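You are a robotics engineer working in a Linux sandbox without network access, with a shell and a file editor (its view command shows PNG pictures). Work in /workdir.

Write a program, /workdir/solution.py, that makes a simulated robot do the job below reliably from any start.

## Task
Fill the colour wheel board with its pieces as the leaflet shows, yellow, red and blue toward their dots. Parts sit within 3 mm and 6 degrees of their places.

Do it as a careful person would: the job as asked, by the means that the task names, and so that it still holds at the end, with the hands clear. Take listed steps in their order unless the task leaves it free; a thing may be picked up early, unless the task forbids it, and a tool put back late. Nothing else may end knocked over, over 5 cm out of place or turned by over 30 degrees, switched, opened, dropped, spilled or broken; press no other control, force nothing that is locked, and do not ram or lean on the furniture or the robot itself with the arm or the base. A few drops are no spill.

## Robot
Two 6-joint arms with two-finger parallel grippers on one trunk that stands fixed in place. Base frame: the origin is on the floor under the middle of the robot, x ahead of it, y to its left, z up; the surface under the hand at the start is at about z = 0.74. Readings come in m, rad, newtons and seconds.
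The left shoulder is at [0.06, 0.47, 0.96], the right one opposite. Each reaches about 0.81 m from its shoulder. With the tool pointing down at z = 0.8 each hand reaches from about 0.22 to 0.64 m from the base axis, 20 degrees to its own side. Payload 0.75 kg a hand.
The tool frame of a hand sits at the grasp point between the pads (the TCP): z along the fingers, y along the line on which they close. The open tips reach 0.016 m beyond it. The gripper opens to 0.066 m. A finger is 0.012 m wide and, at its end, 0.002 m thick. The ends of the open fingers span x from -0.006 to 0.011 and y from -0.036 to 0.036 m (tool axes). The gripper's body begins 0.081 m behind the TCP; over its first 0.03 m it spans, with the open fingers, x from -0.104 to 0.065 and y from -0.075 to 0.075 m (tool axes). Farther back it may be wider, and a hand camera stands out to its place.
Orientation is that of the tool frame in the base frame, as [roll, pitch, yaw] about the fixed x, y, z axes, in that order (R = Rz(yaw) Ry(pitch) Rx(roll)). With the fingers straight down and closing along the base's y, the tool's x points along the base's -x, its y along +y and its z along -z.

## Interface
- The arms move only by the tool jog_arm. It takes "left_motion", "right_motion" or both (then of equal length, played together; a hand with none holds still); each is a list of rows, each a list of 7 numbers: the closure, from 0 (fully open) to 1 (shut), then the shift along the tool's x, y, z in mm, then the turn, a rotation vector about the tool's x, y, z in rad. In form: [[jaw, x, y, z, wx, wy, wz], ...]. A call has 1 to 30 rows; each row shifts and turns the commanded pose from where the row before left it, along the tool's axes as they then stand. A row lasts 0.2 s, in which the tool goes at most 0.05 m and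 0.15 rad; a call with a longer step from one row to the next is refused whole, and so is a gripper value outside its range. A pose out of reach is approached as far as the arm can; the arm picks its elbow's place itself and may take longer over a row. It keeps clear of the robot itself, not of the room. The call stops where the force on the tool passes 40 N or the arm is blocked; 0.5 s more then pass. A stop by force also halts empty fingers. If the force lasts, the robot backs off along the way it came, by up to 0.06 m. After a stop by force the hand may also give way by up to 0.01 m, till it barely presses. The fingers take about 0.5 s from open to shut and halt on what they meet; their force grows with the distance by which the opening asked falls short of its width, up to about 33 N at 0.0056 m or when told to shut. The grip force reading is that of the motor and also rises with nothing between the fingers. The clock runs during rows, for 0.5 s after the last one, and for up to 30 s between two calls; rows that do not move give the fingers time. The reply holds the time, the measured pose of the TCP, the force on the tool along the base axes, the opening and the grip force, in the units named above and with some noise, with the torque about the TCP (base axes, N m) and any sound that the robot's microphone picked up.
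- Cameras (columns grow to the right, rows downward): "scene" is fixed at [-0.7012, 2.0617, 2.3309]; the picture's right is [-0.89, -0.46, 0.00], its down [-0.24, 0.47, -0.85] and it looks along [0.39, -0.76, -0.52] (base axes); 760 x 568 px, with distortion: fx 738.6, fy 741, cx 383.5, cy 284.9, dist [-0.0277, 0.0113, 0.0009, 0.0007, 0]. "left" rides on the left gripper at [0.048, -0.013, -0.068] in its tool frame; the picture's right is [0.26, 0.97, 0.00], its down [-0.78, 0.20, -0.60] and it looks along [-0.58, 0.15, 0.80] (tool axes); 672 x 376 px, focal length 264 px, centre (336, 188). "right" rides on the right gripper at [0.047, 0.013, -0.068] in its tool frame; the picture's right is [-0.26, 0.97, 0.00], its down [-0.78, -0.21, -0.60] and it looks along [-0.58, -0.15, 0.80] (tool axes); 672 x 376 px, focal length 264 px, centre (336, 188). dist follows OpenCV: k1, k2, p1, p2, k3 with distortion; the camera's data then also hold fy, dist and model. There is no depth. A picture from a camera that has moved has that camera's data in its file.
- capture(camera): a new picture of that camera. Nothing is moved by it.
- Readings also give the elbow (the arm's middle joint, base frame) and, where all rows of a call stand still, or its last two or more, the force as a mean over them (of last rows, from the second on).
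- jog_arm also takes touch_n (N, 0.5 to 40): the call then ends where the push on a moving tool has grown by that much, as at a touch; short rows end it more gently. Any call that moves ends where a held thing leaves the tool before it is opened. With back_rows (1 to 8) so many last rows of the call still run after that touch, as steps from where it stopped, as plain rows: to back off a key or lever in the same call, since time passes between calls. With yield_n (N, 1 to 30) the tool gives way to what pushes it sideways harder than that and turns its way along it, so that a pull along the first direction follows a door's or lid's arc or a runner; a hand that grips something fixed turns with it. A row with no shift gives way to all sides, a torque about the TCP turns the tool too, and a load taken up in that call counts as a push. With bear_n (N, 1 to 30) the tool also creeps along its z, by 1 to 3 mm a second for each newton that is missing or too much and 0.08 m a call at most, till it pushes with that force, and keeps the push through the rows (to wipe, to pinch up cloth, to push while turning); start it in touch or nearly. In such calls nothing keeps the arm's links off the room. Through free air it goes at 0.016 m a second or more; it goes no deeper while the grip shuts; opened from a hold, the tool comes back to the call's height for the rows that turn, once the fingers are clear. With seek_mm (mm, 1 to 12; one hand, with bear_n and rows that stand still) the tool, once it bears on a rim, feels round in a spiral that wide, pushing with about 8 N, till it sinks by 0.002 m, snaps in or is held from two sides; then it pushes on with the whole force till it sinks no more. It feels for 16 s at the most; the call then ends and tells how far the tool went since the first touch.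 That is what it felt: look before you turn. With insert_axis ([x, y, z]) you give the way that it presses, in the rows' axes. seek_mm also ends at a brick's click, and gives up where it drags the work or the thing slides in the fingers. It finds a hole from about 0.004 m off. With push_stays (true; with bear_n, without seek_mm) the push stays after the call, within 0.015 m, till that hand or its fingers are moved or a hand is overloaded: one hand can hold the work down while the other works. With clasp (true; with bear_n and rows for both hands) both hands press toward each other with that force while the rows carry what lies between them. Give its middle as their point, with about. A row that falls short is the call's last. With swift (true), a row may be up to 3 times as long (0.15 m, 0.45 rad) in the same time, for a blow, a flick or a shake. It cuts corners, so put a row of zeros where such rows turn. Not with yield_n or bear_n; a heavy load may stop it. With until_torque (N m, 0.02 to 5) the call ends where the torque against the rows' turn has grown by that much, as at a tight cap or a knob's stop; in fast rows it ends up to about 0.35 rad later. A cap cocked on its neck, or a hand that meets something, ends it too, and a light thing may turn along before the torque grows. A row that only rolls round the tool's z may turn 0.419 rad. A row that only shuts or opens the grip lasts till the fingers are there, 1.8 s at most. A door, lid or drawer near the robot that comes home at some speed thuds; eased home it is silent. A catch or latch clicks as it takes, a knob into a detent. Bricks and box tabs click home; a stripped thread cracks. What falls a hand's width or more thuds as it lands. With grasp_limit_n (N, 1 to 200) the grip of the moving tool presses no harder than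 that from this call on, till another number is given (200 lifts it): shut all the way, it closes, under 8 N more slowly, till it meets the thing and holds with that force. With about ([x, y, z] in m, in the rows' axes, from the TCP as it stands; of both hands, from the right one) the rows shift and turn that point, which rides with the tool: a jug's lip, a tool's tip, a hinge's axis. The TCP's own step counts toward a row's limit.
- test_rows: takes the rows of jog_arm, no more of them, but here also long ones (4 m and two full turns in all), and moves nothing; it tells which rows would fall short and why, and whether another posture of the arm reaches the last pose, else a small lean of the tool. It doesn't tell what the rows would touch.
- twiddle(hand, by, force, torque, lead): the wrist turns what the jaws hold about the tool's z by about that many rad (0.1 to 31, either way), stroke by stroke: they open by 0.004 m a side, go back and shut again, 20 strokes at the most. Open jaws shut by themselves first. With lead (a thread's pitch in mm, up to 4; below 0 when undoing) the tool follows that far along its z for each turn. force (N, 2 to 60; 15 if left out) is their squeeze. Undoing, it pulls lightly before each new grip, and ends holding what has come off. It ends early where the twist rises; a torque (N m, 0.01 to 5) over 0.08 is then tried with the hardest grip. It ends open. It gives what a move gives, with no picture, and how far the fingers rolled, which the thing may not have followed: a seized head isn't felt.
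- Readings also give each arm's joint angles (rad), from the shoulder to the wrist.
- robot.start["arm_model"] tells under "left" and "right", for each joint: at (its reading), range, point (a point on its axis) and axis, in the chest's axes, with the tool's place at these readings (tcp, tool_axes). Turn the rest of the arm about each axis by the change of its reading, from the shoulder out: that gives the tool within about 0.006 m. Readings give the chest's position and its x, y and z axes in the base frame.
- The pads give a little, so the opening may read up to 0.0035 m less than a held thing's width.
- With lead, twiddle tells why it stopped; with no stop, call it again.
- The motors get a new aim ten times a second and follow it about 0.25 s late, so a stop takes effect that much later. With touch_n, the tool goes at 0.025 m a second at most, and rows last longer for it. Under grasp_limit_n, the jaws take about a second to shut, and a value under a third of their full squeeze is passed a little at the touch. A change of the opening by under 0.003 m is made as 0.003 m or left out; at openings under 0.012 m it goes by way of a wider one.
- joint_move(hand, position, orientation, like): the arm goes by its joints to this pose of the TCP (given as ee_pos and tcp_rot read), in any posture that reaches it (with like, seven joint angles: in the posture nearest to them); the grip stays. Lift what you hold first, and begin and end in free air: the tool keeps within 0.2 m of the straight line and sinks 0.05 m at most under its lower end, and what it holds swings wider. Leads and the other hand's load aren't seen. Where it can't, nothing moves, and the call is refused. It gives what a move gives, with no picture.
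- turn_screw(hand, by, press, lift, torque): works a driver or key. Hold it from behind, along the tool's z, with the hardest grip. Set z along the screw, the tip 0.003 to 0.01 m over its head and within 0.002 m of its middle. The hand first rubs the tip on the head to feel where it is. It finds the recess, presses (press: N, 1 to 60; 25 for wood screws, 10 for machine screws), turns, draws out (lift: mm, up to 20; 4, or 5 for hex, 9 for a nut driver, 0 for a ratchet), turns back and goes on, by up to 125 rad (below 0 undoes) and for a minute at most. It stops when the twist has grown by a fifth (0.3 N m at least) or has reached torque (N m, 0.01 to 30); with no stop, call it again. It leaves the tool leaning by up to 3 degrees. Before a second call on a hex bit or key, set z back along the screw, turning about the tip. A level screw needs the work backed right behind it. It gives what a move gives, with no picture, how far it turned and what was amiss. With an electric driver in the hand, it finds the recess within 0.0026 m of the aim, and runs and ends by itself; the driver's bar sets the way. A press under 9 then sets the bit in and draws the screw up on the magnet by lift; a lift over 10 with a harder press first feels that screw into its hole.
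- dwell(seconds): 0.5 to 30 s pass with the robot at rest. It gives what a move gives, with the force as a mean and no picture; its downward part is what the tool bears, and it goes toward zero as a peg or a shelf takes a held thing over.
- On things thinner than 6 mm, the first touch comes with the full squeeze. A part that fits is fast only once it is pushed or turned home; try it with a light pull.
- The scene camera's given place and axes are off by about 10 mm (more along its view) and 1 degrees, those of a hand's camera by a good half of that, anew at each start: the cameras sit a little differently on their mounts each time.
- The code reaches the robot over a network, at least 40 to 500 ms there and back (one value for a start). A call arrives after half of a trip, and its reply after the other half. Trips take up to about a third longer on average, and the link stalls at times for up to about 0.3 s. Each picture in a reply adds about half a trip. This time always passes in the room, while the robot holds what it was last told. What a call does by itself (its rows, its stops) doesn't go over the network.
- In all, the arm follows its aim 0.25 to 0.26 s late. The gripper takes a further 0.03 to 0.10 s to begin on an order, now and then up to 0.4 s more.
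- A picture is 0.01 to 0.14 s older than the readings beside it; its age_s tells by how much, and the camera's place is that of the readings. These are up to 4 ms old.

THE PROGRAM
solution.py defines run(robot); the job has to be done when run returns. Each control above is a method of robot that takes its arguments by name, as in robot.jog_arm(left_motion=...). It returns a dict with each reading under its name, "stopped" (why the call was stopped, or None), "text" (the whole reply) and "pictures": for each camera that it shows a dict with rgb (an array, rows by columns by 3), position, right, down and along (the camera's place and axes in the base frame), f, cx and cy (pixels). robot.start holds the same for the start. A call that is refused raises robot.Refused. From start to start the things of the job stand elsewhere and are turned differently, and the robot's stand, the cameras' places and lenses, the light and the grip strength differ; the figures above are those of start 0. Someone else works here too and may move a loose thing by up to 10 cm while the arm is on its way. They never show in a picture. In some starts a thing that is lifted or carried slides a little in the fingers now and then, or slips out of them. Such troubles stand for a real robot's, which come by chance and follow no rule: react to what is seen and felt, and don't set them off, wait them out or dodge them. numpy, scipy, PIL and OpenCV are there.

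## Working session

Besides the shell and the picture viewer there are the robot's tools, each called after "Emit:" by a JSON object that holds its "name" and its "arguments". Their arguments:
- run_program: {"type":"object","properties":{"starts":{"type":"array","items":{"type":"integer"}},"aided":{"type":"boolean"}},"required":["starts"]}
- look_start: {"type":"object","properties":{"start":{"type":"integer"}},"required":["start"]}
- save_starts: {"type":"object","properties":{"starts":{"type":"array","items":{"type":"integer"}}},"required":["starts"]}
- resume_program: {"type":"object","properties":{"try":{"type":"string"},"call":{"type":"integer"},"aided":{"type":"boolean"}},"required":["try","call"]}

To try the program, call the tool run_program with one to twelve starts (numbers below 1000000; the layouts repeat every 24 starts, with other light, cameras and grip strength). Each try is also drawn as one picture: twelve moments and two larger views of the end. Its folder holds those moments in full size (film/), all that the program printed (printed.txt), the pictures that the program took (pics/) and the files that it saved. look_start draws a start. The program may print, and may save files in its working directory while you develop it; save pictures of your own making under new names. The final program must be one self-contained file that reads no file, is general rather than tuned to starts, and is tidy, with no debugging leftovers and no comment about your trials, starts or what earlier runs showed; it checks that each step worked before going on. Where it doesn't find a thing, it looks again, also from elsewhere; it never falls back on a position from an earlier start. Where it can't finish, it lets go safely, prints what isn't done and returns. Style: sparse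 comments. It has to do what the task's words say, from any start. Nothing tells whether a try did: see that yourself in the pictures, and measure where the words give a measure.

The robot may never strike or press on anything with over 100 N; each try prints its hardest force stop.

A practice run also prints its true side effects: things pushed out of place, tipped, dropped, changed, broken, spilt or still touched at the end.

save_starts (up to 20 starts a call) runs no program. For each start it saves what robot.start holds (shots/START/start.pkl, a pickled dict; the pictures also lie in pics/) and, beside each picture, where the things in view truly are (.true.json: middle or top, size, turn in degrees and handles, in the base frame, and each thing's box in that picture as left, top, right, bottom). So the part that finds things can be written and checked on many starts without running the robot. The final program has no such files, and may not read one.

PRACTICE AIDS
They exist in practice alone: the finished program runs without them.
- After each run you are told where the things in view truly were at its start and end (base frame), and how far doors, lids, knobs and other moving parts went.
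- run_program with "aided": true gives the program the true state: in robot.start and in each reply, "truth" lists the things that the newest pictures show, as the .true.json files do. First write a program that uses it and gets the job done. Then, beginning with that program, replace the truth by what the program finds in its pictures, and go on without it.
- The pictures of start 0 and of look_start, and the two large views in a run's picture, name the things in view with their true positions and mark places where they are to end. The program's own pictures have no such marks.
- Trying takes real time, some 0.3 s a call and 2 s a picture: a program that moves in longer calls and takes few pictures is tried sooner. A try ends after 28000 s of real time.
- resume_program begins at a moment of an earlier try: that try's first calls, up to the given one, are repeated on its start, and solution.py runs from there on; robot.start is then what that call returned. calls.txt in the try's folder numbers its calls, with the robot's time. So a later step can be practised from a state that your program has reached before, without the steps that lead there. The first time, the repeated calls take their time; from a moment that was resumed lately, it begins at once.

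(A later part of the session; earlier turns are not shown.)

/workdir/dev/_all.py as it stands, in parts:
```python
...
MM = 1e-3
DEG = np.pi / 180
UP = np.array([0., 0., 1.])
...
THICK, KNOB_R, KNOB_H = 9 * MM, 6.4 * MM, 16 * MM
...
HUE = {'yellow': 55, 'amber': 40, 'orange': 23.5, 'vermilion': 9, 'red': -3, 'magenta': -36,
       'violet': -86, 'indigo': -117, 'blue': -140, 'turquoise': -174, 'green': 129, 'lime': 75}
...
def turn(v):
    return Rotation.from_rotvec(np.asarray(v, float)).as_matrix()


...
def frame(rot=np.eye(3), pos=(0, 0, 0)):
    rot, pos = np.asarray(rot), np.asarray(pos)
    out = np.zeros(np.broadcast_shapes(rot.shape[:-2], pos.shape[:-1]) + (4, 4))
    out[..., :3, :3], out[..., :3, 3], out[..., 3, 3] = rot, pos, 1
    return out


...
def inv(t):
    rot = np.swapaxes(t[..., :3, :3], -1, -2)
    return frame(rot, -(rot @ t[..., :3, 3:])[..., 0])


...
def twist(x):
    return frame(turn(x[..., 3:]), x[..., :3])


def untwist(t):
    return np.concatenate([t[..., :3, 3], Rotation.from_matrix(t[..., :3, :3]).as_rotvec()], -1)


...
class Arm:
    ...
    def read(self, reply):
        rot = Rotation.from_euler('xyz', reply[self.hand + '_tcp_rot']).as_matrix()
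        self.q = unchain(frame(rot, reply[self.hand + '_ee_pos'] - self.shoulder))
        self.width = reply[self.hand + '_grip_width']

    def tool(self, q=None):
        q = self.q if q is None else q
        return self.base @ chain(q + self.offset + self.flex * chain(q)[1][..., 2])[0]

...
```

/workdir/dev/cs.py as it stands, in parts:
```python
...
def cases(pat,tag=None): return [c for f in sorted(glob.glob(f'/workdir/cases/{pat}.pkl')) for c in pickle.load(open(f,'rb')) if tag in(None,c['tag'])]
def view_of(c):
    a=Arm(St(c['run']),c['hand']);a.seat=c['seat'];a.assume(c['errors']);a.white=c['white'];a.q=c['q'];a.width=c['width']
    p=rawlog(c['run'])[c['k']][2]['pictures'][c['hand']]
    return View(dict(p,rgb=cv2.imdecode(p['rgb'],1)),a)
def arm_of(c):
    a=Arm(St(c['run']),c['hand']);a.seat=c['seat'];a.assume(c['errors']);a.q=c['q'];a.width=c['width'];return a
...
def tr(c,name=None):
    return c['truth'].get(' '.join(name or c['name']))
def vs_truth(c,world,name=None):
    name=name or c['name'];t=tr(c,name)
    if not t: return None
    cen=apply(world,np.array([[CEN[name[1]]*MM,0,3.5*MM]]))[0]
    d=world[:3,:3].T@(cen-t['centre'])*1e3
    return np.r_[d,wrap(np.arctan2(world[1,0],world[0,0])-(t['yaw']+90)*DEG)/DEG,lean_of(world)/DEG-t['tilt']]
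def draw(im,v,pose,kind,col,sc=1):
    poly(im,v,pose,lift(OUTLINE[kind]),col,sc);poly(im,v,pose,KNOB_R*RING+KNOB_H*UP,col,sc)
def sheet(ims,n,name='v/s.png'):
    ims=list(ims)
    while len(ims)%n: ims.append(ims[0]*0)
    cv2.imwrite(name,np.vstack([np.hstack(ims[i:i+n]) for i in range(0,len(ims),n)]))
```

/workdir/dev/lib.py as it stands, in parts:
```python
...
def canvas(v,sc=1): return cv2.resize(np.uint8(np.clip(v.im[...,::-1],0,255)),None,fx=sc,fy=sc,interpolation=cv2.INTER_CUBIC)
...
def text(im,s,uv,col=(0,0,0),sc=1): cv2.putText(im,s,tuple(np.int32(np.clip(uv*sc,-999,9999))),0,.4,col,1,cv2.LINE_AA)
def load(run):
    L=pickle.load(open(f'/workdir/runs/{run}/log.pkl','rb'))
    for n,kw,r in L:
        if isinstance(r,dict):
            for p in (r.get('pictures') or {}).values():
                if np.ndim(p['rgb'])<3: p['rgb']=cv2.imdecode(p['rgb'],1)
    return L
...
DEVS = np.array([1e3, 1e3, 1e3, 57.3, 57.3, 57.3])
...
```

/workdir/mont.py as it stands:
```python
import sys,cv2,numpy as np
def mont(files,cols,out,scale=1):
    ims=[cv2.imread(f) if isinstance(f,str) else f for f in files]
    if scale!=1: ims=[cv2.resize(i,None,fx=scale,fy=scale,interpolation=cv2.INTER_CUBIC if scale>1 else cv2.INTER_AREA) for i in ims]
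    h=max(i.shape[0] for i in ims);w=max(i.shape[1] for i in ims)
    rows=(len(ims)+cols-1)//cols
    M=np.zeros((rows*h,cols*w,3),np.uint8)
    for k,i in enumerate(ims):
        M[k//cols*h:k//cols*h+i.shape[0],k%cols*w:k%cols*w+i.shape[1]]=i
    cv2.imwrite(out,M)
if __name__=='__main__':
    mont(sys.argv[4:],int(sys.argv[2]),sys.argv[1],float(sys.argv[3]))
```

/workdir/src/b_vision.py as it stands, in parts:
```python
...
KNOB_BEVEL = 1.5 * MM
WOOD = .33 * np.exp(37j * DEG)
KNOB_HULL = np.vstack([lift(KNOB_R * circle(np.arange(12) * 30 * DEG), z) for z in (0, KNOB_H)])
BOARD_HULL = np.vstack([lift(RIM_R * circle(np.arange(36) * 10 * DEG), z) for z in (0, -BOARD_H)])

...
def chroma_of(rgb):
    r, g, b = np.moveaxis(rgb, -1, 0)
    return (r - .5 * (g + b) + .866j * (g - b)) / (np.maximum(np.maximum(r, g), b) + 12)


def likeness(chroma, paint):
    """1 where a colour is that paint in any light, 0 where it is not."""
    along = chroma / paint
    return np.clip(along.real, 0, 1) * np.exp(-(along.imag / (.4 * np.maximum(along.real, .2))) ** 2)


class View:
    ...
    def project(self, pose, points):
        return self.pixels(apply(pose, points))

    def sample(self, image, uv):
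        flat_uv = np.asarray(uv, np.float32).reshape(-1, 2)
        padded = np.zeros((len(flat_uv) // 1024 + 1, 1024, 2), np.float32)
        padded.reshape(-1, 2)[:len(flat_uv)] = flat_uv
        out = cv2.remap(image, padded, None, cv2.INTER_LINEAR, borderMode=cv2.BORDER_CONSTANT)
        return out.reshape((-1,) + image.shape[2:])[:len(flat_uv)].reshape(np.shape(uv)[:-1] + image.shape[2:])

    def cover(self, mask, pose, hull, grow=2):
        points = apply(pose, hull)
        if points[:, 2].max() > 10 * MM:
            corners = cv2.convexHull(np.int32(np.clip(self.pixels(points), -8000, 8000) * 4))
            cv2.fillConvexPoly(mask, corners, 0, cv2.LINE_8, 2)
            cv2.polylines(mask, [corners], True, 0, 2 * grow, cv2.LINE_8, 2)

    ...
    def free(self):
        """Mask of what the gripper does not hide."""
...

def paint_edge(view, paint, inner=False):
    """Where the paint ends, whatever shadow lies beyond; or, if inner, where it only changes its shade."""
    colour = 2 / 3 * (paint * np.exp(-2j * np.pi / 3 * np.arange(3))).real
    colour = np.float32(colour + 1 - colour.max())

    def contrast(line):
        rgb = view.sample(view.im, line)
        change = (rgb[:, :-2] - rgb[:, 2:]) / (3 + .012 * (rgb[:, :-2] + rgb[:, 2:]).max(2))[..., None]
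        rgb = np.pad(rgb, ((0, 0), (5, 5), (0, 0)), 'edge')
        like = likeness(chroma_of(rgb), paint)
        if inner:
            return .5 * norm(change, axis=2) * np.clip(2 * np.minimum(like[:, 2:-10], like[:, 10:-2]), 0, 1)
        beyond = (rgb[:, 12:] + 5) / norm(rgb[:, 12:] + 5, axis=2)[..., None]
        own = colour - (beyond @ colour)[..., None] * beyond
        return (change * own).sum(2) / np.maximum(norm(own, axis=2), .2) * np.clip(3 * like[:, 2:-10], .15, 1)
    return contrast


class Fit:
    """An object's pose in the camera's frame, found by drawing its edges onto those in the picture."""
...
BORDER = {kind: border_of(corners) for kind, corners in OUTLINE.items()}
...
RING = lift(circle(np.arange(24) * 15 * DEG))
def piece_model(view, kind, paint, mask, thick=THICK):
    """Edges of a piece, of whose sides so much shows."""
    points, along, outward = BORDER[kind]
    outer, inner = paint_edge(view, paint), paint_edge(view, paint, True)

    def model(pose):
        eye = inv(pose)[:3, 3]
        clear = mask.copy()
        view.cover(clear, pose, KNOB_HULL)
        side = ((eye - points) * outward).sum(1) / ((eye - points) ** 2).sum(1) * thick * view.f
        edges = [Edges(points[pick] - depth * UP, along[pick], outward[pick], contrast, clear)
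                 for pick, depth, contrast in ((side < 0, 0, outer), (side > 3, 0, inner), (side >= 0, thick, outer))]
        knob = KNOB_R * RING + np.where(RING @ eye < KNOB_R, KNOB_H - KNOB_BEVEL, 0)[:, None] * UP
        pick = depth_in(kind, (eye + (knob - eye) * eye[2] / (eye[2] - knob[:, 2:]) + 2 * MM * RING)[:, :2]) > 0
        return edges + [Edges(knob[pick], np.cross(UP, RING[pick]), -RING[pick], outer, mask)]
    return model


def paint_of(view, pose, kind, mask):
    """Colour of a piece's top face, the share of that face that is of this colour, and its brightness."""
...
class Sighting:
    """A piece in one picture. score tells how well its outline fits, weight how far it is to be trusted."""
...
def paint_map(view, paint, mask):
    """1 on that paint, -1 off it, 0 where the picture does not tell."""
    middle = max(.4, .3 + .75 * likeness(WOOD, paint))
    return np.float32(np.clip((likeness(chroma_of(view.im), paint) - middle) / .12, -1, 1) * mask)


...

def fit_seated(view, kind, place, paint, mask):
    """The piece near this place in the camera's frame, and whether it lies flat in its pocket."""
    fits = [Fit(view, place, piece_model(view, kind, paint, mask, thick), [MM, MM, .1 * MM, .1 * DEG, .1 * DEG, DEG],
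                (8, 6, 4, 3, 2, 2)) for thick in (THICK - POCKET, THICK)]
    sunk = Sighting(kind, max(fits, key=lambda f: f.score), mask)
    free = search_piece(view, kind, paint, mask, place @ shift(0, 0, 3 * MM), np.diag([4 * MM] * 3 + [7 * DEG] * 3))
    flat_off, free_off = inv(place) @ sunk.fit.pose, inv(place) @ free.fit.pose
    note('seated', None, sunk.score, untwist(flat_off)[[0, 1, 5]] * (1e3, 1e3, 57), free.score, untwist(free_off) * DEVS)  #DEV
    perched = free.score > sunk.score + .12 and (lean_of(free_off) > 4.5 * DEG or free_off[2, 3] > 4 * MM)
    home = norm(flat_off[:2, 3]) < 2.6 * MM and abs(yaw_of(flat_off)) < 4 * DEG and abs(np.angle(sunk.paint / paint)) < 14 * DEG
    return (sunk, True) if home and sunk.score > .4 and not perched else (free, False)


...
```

View /workdir/v/s.png

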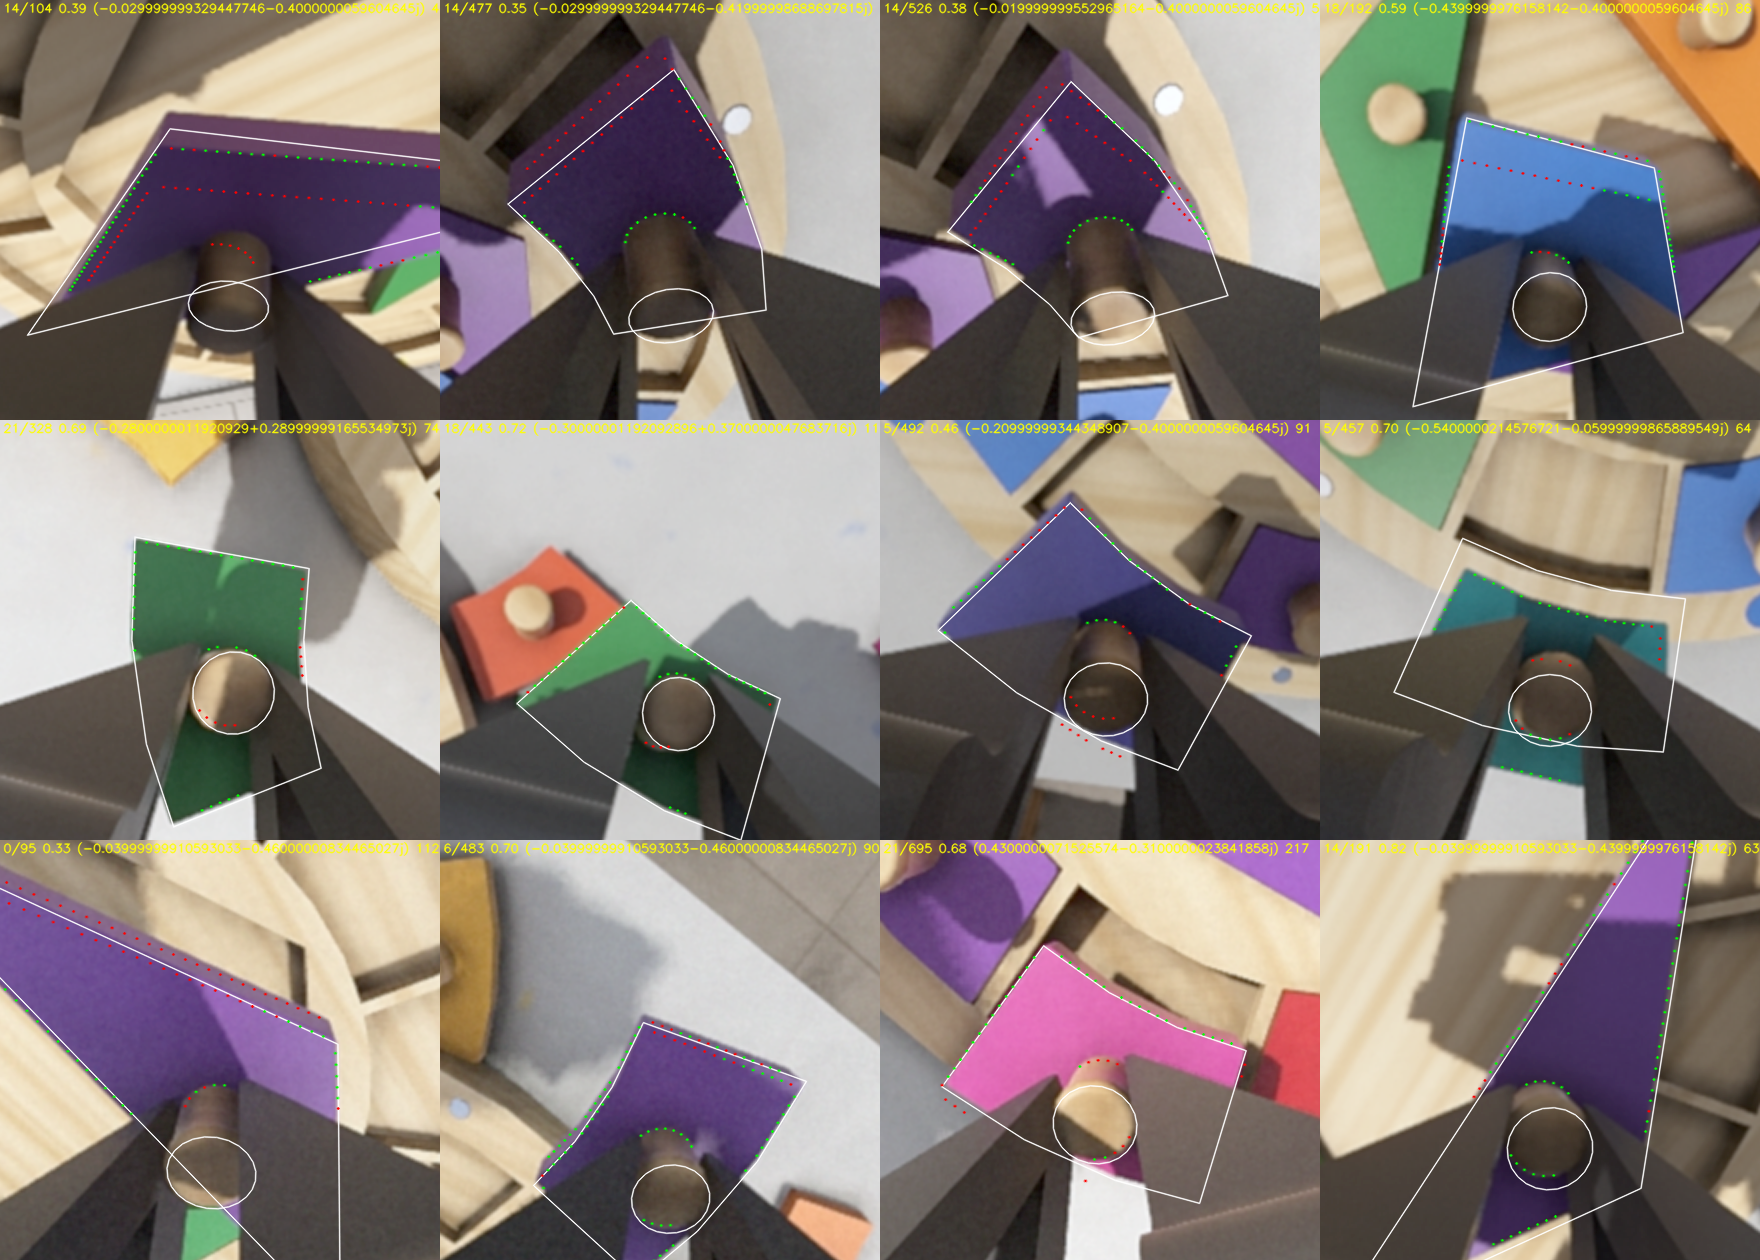

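```bash
cd /workdir && cat > dev/h5.py <<'E'
from cs import *
from collections import defaultdict
D=defaultdict(list)
for f in sorted(glob.glob('cases/013*.pkl')):
    for c in pickle.load(open(f,'rb')):
        if c['tag']!='held' or (c['run']=='013_start18' and 190<c['k']<235): continue
        a=arm_of(c);e=vs_truth(c,a.tool()@a.mount@c['pose'])
        if e is None or abs(e[2]+1)>2.5: continue
        kind=c['name'][1];P,al,out=BORDER[kind];eye=inv(c['pose'])[:3,3]
        side=((eye-P)*out).sum(1)/((eye-P)**2).sum(1)*THICK*264
        if (side>6).sum()<8: continue
        v=view_of(c);m=v.free();v.cover(m,c['pose'],KNOB_HULL);uv=v.project(c['pose'],P[side>6]-THICK/2*UP);uv=uv[v.sample(m,uv)>.9]
        if len(uv)<6: continue
        ch=chroma_of(v.sample(v.im,uv));s=np.median(ch.real)+1j*np.median(ch.imag);p=paint_of(v,c['pose'],kind,m)[0]
        D[c['name'][0]].append((abs(p),np.angle(p)/DEG,abs(s/p),np.angle(s/p)/DEG,likeness(s,p)))
for n in HUE:
    if D[n]: A=np.array(D[n]);print(n,len(A),np.median(A[:,:2],0),'ratio',np.percentile(A[:,2],[0,50,100]),'dhue',np.percentile(A[:,3],[0,50,100]).round(),'like',np.percentile(A[:,4],[0,25,50]))
E
python dev/h5.py; grep -n "def paint_map" -A32 src/b_vision.py
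```

```text
yellow 28 [ 0.6  51.59] ratio [0.82 1.09 1.88] dhue [-8. -1.  7.] like [0.8  0.96 0.99]
amber 59 [ 0.56 36.25] ratio [0.64 1.16 1.4 ] dhue [-10.  -2.  11.] like [0.59 0.92 0.97]
orange 55 [ 0.58 19.17] ratio [0.75 1.1  1.51] dhue [-5.  2.  8.] like [0.74 0.94 0.98]
vermilion 17 [0.61 6.32] ratio [0.92 1.04 1.11] dhue [-2.  2.  4.] like [0.91 0.97 0.99]
red 18 [ 0.65 -3.11] ratio [0.76 0.99 1.28] dhue [-3.  4.  8.] like [0.76 0.88 0.92]
magenta 14 [  0.51 -39.77] ratio [0.63 0.93 1.17] dhue [-2.  7. 22.] like [0.3  0.64 0.76]
violet 36 [  0.43 -93.16] ratio [0.5  0.87 1.03] dhue [-3. 10. 32.] like [0.06 0.53 0.72]
indigo 12 [   0.49 -118.73] ratio [0.5  0.81 1.29] dhue [ 0.  2. 25.] like [0.11 0.61 0.77]
blue 22 [   0.59 -139.06] ratio [0.53 0.78 0.92] dhue [-3.  3. 15.] like [0.45 0.65 0.76]
turquoise 17 [   0.62 -175.21] ratio [0.44 0.95 1.06] dhue [-25.  -1.   9.] like [0.11 0.84 0.93]
green 50 [  0.42 129.89] ratio [0.43 0.97 1.68] dhue [-38. -12.   1.] like [0.01 0.4  0.64]
lime 20 [ 0.53 76.81] ratio [0.8  1.05 1.86] dhue [-16.  -5.  -1.] like [0.6  0.86 0.92]
353:def paint_map(view, paint, mask):
354-    """1 on that paint, -1 off it, 0 where the picture does not tell."""
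355-    middle = max(.4, .3 + .75 * likeness(WOOD, paint))
356-    return np.float32(np.clip((likeness(chroma_of(view.im), paint) - middle) / .12, -1, 1) * mask)
357-
358-
359-def search_piece(view, kind, paint, mask, guesses, spread):
360-    """A piece that may lie any way near one of the guesses; the rows of spread are the twists that are likely."""
361-    painted, random = cv2.GaussianBlur(paint_map(view, paint, mask), (0, 0), 1), np.random.default_rng(0)
362-    points, _, outward = (part[::2] for part in BORDER[kind])
363-    probes = [points + side * 1.5 * MM * outward - depth * UP for side in (-1, 1) for depth in (0, .7 * THICK)]
364-    poses = np.reshape(guesses, (-1, 4, 4))
365-    for scale, count in ((1, 6000), (.5, 2500), (.3, 1500), (.2, 1500), (.1, 1000)):
366-        poses = np.resize(poses, (count, 4, 4)) @ twist(scale * random.normal(size=(count, 6)) @ spread)
367-        top, foot, beside, below, knob = (view.sample(painted, view.project(poses, probe))
368-                                          for probe in probes + [4.5 * MM * RING[::3] + KNOB_H * UP])
369-        score = (.7 * top + .3 * foot - np.minimum(beside, below)).mean(1) - .3 * knob.mean(1)
370-        poses = poses[np.argsort(-score)[:count // 50]]
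371-    model, firmness = piece_model(view, kind, paint, mask), np.linalg.inv(spread.T @ spread)
372-    fits = [Fit(view, pose, model, firmness, (6, 4, 3, 2.5, 2)) for pose in poses[:3]]
373-    return Sighting(kind, max(fits, key=lambda f: f.support), mask)
374-
375-
376-def fit_held(view, kind, guess):
377-    """The piece in the fingers; guess is its pose in the tool's frame."""
378-    mask, start = view.free(), inv(view.arm.mount) @ guess
379-    across = guess[1, :3]
380-    along = np.cross(across, UP)
381-    axes = np.array([across, along, np.cross(along, across)])
382-    motion = np.block([[axes, np.zeros((3, 3))], [np.cross(8 * MM * UP, axes), axes]])
383-    spread = motion * np.array([.15 * MM, MM, .7 * MM, .7 * DEG, .25 * DEG, 2 * DEG])[:, None]
384-    paint = paint_of(view, start, kind, mask)[0]
385-    near = Sighting(kind, Fit(view, start, piece_model(view, kind, paint, mask), np.linalg.inv(spread.T @ spread),
```

```bash
cd /workdir && python - <<'E'
s=open('src/b_vision.py').read()
s=s.replace('''def paint_edge(view, paint, inner=False):
    """Where the paint ends, whatever shadow lies beyond; or, if inner, where it only changes its shade."""
''','''def paint_edge(view, paint, glow=0., inner=False):
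    """Where the paint ends, whatever shadow lies beyond; or, if inner, where it only changes its shade."""
''')
s=s.replace('''        like = likeness(chroma_of(rgb), paint)
        if inner:''','''        like = np.max([likeness(chroma_of(rgb), shade) for shade in {paint, paint + glow}], 0)
        if inner:''')
s=s.replace('''    outer, inner = paint_edge(view, paint), paint_edge(view, paint, True)
''','''    # Light thrown back by the wood tints the sides.
    outer, foot, inner = paint_edge(view, paint), paint_edge(view, paint, GLOW), paint_edge(view, paint, GLOW, True)
''')
s=s.replace("((side < 0, 0, outer), (side > 3, 0, inner), (side >= 0, thick, outer))]","((side < 0, 0, outer), (side > 3, 0, inner), (side >= 0, thick, foot))]")
s=s.replace("WOOD = .33 * np.exp(37j * DEG)\n","WOOD = .33 * np.exp(37j * DEG)\nGLOW = .65 * WOOD\n")
old=s[s.index('def paint_map('):s.index('def fit_seated(')]
new='''def paint_map(view, paint, mask):
    """1 on that paint, -1 off it, 0 where the picture does not tell."""
    middle = max(.4, .3 + .75 * likeness(WOOD, paint))
    return np.float32(np.clip((likeness(chroma_of(view.im), paint) - middle) / .12, -1, 1) * mask)


def overlap(view, kind, painted, poses):
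    """How well a piece at each of these poses covers its paint."""
    points, _, outward = (part[::2] for part in BORDER[kind])
    probes = [points + side * 1.5 * MM * outward - depth * UP for side in (-1, 1) for depth in (0, .7 * THICK)]
    top, foot, beside, below, knob = (view.sample(painted, view.project(poses, probe))
                                      for probe in probes + [4.5 * MM * RING[::3] + KNOB_H * UP])
    return (.7 * top + .3 * foot - np.minimum(beside, below)).mean(-1) - .3 * knob.mean(-1)


def search_piece(view, kind, paint, mask, guesses, spread):
    """A piece that may lie any way near one of the guesses; the rows of spread are the twists that are likely."""
    painted, random = cv2.GaussianBlur(paint_map(view, paint, mask), (0, 0), 1), np.random.default_rng(0)
    poses = np.reshape(guesses, (-1, 4, 4))
    for scale, count in ((1, 6000), (.5, 2500), (.3, 1500), (.2, 1500), (.1, 1000)):
        poses = np.resize(poses, (count, 4, 4)) @ twist(scale * random.normal(size=(count, 6)) @ spread)
        poses = poses[np.argsort(-overlap(view, kind, painted, poses))[:count // 50]]
    model, firmness = piece_model(view, kind, paint, mask), np.linalg.inv(spread.T @ spread)
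    fits = [Fit(view, pose, model, firmness, (6, 4, 3, 2.5, 2)) for pose in poses[:3]]
    return Sighting(kind, max(fits, key=lambda f: f.support), mask)


def fit_held(view, kind, guess):
    """The piece in the fingers; guess is its pose in the tool's frame."""
    mask, start = view.free(), inv(view.arm.mount) @ guess
    across = guess[1, :3]
    along = np.cross(across, UP)
    axes = np.array([across, along, np.cross(along, across)])
    motion = np.block([[axes, np.zeros((3, 3))], [np.cross(8 * MM * UP, axes), axes]])
    spread = motion * np.array([.15 * MM, MM, .7 * MM, .7 * DEG, .25 * DEG, 2 * DEG])[:, None]
    paint = paint_of(view, start, kind, mask)[0]
    near = Sighting(kind, Fit(view, start, piece_model(view, kind, paint, mask), np.linalg.inv(spread.T @ spread),
                              (12, 9, 6, 4, 3, 2.5, 2.5)), mask)
    far = search_piece(view, kind, paint, mask, start, spread * np.array([1, 3, 4, 12, 2, 4])[:, None])
    cover = overlap(view, kind, paint_map(view, paint, mask), np.array([near.fit.pose, far.fit.pose]))
    global LAST; LAST = near, far, cover  #DEV
    return far if far.score > near.score + .1 and cover[1] > cover[0] + .1 else near


'''
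s=s.replace(old,new)
open('src/b_vision.py','w').write(s)
E
cat > dev/h6.py <<'E'
from cs import *
import lib
rng=np.random.default_rng(1);OUT=[]
for n in sys.argv[2:]:
    good=None
    for c in cases(f'013_start{n}','held'):
        if (n=='18' and 193<c['k']<235): continue
        v=view_of(c);a=v.arm;kind=c['name'][1];g=vs_truth(c,a.tool()@c['held'])
        if g is None or (abs(g[2]+1)>2.5 and not(n=='5' and c['k']==457)): continue
        for mode in(0,1):
            guess=c['held']
            if mode:
                if rng.random()<.6: continue
                ac=guess[1,:3];al=np.cross(ac,UP);kindof=rng.integers(3);m=rng.choice([-1,1])*rng.uniform(.25,1)
                d=[frame(pos=10*MM*UP)@frame(turn(ac*m*30*DEG))@frame(pos=-10*MM*UP),frame(pos=al*m*5*MM+rng.normal()*2*MM*UP),frame(turn(UP*m*15*DEG))][kindof]
                guess=guess@d
            fit_held(v,kind,guess);near,far,cover=lib.LAST
            ref=inv(a.mount)@c['held'] if not mode else c['pose']
            OUT.append(dict(id=f"{n}/{c['k']}",mode=mode and kindof+1,ns=near.score,fs=far.score,cover=cover,en=vs_truth(c,near.fit.world),ef=vs_truth(c,far.fit.world),g=g,
                 dn=untwist(inv(ref)@near.fit.pose)*DEVS,df=untwist(inv(ref)@far.fit.pose)*DEVS,nf=untwist(inv(near.fit.pose)@far.fit.pose)*DEVS))
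pickle.dump(OUT,open(sys.argv[1],'wb'))
E
export OMP_NUM_THREADS=1; time (python dev/h6.py /tmp/h6a.pkl 21 6 0 & python dev/h6.py /tmp/h6b.pkl 14 18 5; wait)
cat > dev/h7.py <<'E'
from lib import *
O=pickle.load(open('/tmp/h6a.pkl','rb'))+pickle.load(open('/tmp/h6b.pkl','rb'))
R=[o for o in O if not o['mode']]
print(len(R),'near score',np.percentile([o['ns'] for o in R],[0,1,5,25,50]))
for k in('g','en','ef'): A=np.array([o[k] for o in R])[:,2:];print(k,A.mean(0),A.std(0))
print('near off');
for o in R:
    if abs(o['en'][2]+1)>2.5 or abs(o['en'][3])>2.5 or abs(o['en'][4])>3 or o['ns']<.35: print(' ',o['id'],round(o['ns'],2),o['en'].round(1),o['g'].round(1))
print('far wins')
for o in R:
    if o['fs']>o['ns']+.05 and o['cover'][1]>o['cover'][0]+.05: print(' ',o['id'],round(o['ns'],2),round(o['fs'],2),o['cover'],o['nf'].round(1))
def bad(d): return norm(d[:2])>1.5 or abs(d[2])>2.5 or norm(d[3:5])>6 or abs(d[5])>2.5
for ds,dc in((.1,-9),(.1,.1),(.05,.1),(0,.1),(.05,.05),(.05,.15),(0,.2),(-9,.15)):
    pick=lambda o:o['fs']>o['ns']+ds and o['cover'][1]>o['cover'][0]+dc
    print(ds,dc,'false',sum(pick(o) and bad(o['nf']) for o in R),[f"{sum(bad(o['df'] if pick(o) else o['dn']) for o in O if o['mode']==m)}/{sum(o['mode']==m for o in O)}" for m in(1,2,3)])
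print([sum(bad(o['df']) and bad(o['dn']) for o in O if o['mode']==m) for m in(1,2,3)])
E
python dev/h7.py
```

```text
520 near score [0.13 0.4  0.51 0.63 0.7 ]
g [-0.91  0.1  -0.19] [0.93 0.88 1.55]
en [-1.05  0.14 -0.13] [0.92 0.69 1.52]
ef [-1.56  0.22  1.48] [1.74 1.47 5.35]
near off
  21/367 0.56 [-0.2  2.2 -2.9  2.5 -3.5] [-0.3  2.4 -2.7  0.4 -3.8]
  21/371 0.55 [-0.2  1.3 -3.   2.9 -2.7] [-0.2  1.4 -3.2  2.6 -2.9]
  21/673 0.59 [ 2.  -0.3 -3.7  0.5  1.1] [ 2.  -0.2 -3.3  0.4  1.1]
  21/707 0.82 [ 1.2 -0.7  0.5  0.3  3.5] [ 1.  -0.7  0.5  1.1  3.1]
  0/97 0.46 [ 4.5 -1.6 -2.3  2.8 -0.4] [ 4.5 -1.6 -1.9  2.1 -0.7]
  0/99 0.4 [ 5.2 -1.5 -2.3  3.4  0.3] [ 5.1 -1.6 -2.4  3.1  0.2]
  14/256 0.63 [ 8.5  1.7 -0.7 -1.   3.7] [ 8.8  1.7 -0.1 -0.9  3.9]
  14/258 0.5 [9.9 2.4 0.7 0.2 3.2] [ 8.5  2.  -0.5 -0.3  3.9]
  18/146 0.7 [ 2.6  1.2  1.6 -0.4 -0.3] [ 2.6  1.6  1.2 -0.4 -0.2]
  18/192 0.48 [-0.5 -0.6 -0.8 -0.3 -4.5] [-0.8 -1.  -2.  -1.1 -4.5]
  18/464 0.49 [-0.2 -2.5 -3.  -0.2 -4.1] [-2.3 -3.3 -2.5 -1.6 -4.5]
  18/466 0.38 [-0.1 -1.7 -3.2 -0.2 -4. ] [-0.2 -1.6 -3.3  0.1 -4. ]
  18/515 0.37 [ 4.8 -0.4  2.4 -0.2  0.9] [  7.   -2.1   0.1 -11.4   1. ]
  18/517 0.31 [-2.8  2.6 -2.6  4.9 -8.1] [-2.7  1.8 -3.  -2.2 -8.5]
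  5/142 0.71 [ 2.6 -2.1  1.9 -0.1 -0.7] [ 2.5 -2.3  1.1 -0.1 -0.6]
  5/314 0.65 [-0.6 -2.6  0.9  0.4 -3.8] [-1.6 -2.3  1.4  0.1 -4. ]
  5/457 0.13 [ -1.    0.7  -2.1   1.6 -26.6] [ -3.6   0.7  -2.4   0.2 -26.9]
  5/471 0.7 [-1.9  1.5 -0.8  0.1 -3.4] [-1.6  1.4 -1.2  1.1 -3.3]
far wins
  6/280 0.56 0.62 [0.9  0.96] [-0.8  0.  -1.4  0.6  1.2 -0.6]
  6/617 0.69 0.76 [1.03 1.14] [-0.   0.3 -0.2  2.2 -0.5  0.7]
  14/256 0.63 0.7 [1.22 1.49] [ 0.2 -0.2 -1.4  1.6 -4.   1.3]
  14/432 0.53 0.6 [1.11 1.2 ] [-0.7 -1.7 -2.2  0.4  1.6 -1.4]
  14/436 0.55 0.65 [1.38 1.45] [ 0.1  0.9 -0.3  3.4 -0.8  1.2]
  14/473 0.64 0.73 [1.41 1.47] [-0.1 -0.6 -1.  -0.4  1.2 -0.1]
  14/503 0.5 0.61 [1.2  1.29] [-0.9 -2.  -3.6 -0.9  1.7  0.5]
  14/524 0.61 0.69 [1.13 1.18] [-0.3 -1.1 -1.6 -1.4  0.7  0.7]
  18/517 0.31 0.57 [0.57 0.76] [ 0.1 -0.5  0.8  7.   4.  -4.5]
  18/558 0.44 0.52 [0.83 1.06] [-1.5  1.6  2.1  0.8  0.7  0.6]
  18/593 0.67 0.78 [1.21 1.28] [ 0.   0.3 -1.8  1.1  1.2  0.7]
  5/457 0.13 0.7 [0.27 1.15] [  3.7  -0.1  -1.5  -0.1 -25.   -2.9]
0.1 -9 false 10 ['11/60', '5/78', '1/71']
0.1 0.1 false 2 ['22/60', '13/78', '1/71']
0.05 0.1 false 3 ['22/60', '13/78', '1/71']
0 0.1 false 6 ['22/60', '13/78', '1/71']
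0.05 0.05 false 5 ['20/60', '13/78', '1/71']
0.05 0.15 false 3 ['26/60', '13/78', '1/71']
0 0.2 false 3 ['29/60', '15/78', '2/71']
-9 0.15 false 23 ['26/60', '14/78', '8/71']
[np.int64(11), np.int64(4), np.int64(0)]
real	1m16.925s
user	2m8.241s
sys	0m3.913s
```

```bash
cd /workdir && awk '$1>=578 && $1<=600' runs/013_start5/notes.txt | grep -v "seated 0.[6-9]" | cut -c1-130; cat > dev/h8.py <<'E'
from cs import *
ims=[]
for a in sys.argv[1:]:
    run,k,tag,*nm=a.split('/');run=run if '_' in run else '013_start'+run
    c=[c for c in cases(run,tag) if c['k']==int(k) and (not nm or c['name'][0]==nm[0] and c['name'][1]=='segment')][0];v=view_of(c);kind=c['name'][1]
    im=canvas(v,2);im=np.uint8(255*(im/255.)**.7)
    g=inv(v.pose)@c['guess'] if tag=='pick' else c['place']
    draw(im,v,g,kind,(255,255,255),2);draw(im,v,c['pose'] if tag=='pick' else c['free'],kind,(0,0,255),2)
    if tag=='seated': draw(im,v,c['sunk'],kind,(0,255,0),2)
    x,y=np.int32(v.project(g,np.zeros((1,3)))[0]*2);im=np.pad(im,((200,200),(200,200),(0,0)))[y+20:y+380,x:x+400].copy()
    t=tr(c);text(im,f"{a} {t and (t['centre'][2],t['tilt'])}",np.array([3,12]),(0,255,255));ims.append(im)
sheet(ims,4)
E
grep -n "orange\|seated 0.[0-5]" runs/013_start5/notes.txt | tail -12 | cut -c1-120
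```

```text
578 entry [5.7 0.4 1.3] [  4.3   0.2 -10.3  -0.3]
579 slid [-0.7 -0.7  0.5] [ 2.6 -0.4 -7.  -0.2]
580 level [-1.  -0.8  1. ] [1.  0.2 0.1 0.1]
584 board 0.62/287 [-0.5 -0.2 -1.1 -0.1  0.   0.1]
584 seated 0.5978 [-0.1 -0.1  0.1] 0.5547 [ 1.6 -0.   3.   0.8 16.4  1.3]
584 truth ([0.575, 0.003, 0.769], -120.0, 0)
586 board 0.60/1177 [-0.7  0.1 -0.3 -0.1 -0.4 -0. ]
588 board 0.69/1260 [-0.3  0.1  0.  -0.  -0.2  0.1]
590 board 0.65/1211 [-0.3  0.1  0.3 -0.1 -0.2 -0. ]
590 seated 0.5993 [ 0.1 -1.3 -0.2] 0.6662 [ 0.5 -4.2 -6.1  3.7 -1.5 -0.8]
590 seated 0.5986 [-0.6 -3.1 -0.1] 0.5869 [-9.9  0.2  7.   0.7  0.5  0.9]
590 plan ('orange', 'segment') right [  2.  25. 300.] False
593 pick 0.87/94 0 0.875 -2.611 [10.6 -0.4 -6.3 -1.1 -1.6 -1.2]
593 SETBACK ('orange', 'segment') it has been moved
593 plan ('orange', 'segment') right [  2.1 -25.  110. ] False
595 pick 0.42/81 0 0.4173 -4.609 [ -0.1   5.5   2.4 -18.6  -2.5   2.4]
595 SETBACK ('orange', 'segment') it has been moved
595 plan ('orange', 'segment') left [  5.6 -36.   30. ] False
598 pick 0.67/71 0 0.6655 -3.338 [-0.8 -4.2 -4.5 19.5  4.5 -1.2]
598 SETBACK ('orange', 'segment') it has been moved
598 plan ('orange', 'segment') right [  2. -25. 120.] False
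381:590 seated 0.5993 [ 0.1 -1.3 -0.2] 0.6662 [ 0.5 -4.2 -6.1  3.7 -1.5 -0.8]
383:590 seated 0.5986 [-0.6 -3.1 -0.1] 0.5869 [-9.9  0.2  7.   0.7  0.5  0.9]
390:590 plan ('orange', 'segment') right [  2.  25. 300.] False
392:593 SETBACK ('orange', 'segment') it has been moved
393:593 plan ('orange', 'segment') right [  2.1 -25.  110. ] False
395:595 SETBACK ('orange', 'segment') it has been moved
396:595 plan ('orange', 'segment') left [  5.6 -36.   30. ] False
398:598 SETBACK ('orange', 'segment') it has been moved
399:598 plan ('orange', 'segment') right [  2. -25. 120.] False
426:625 seated 0.4744 [ 2.3 -0.3  0.2] 0.278 [  4.5   2.9  -7.6 -21.8  21.8  11.9]
427:625 seated 0.5857 [ 0.2 -2.  -0.4] 0.3868 [ 4.   0.4 -1.7 16.3 16.6 14.2]
429:625 seated 0.5846 [ 2.4 -0.4  0.1] 0.6479 [14.7 -1.7 -5.7 -0.2 15.6 -1. ]
```

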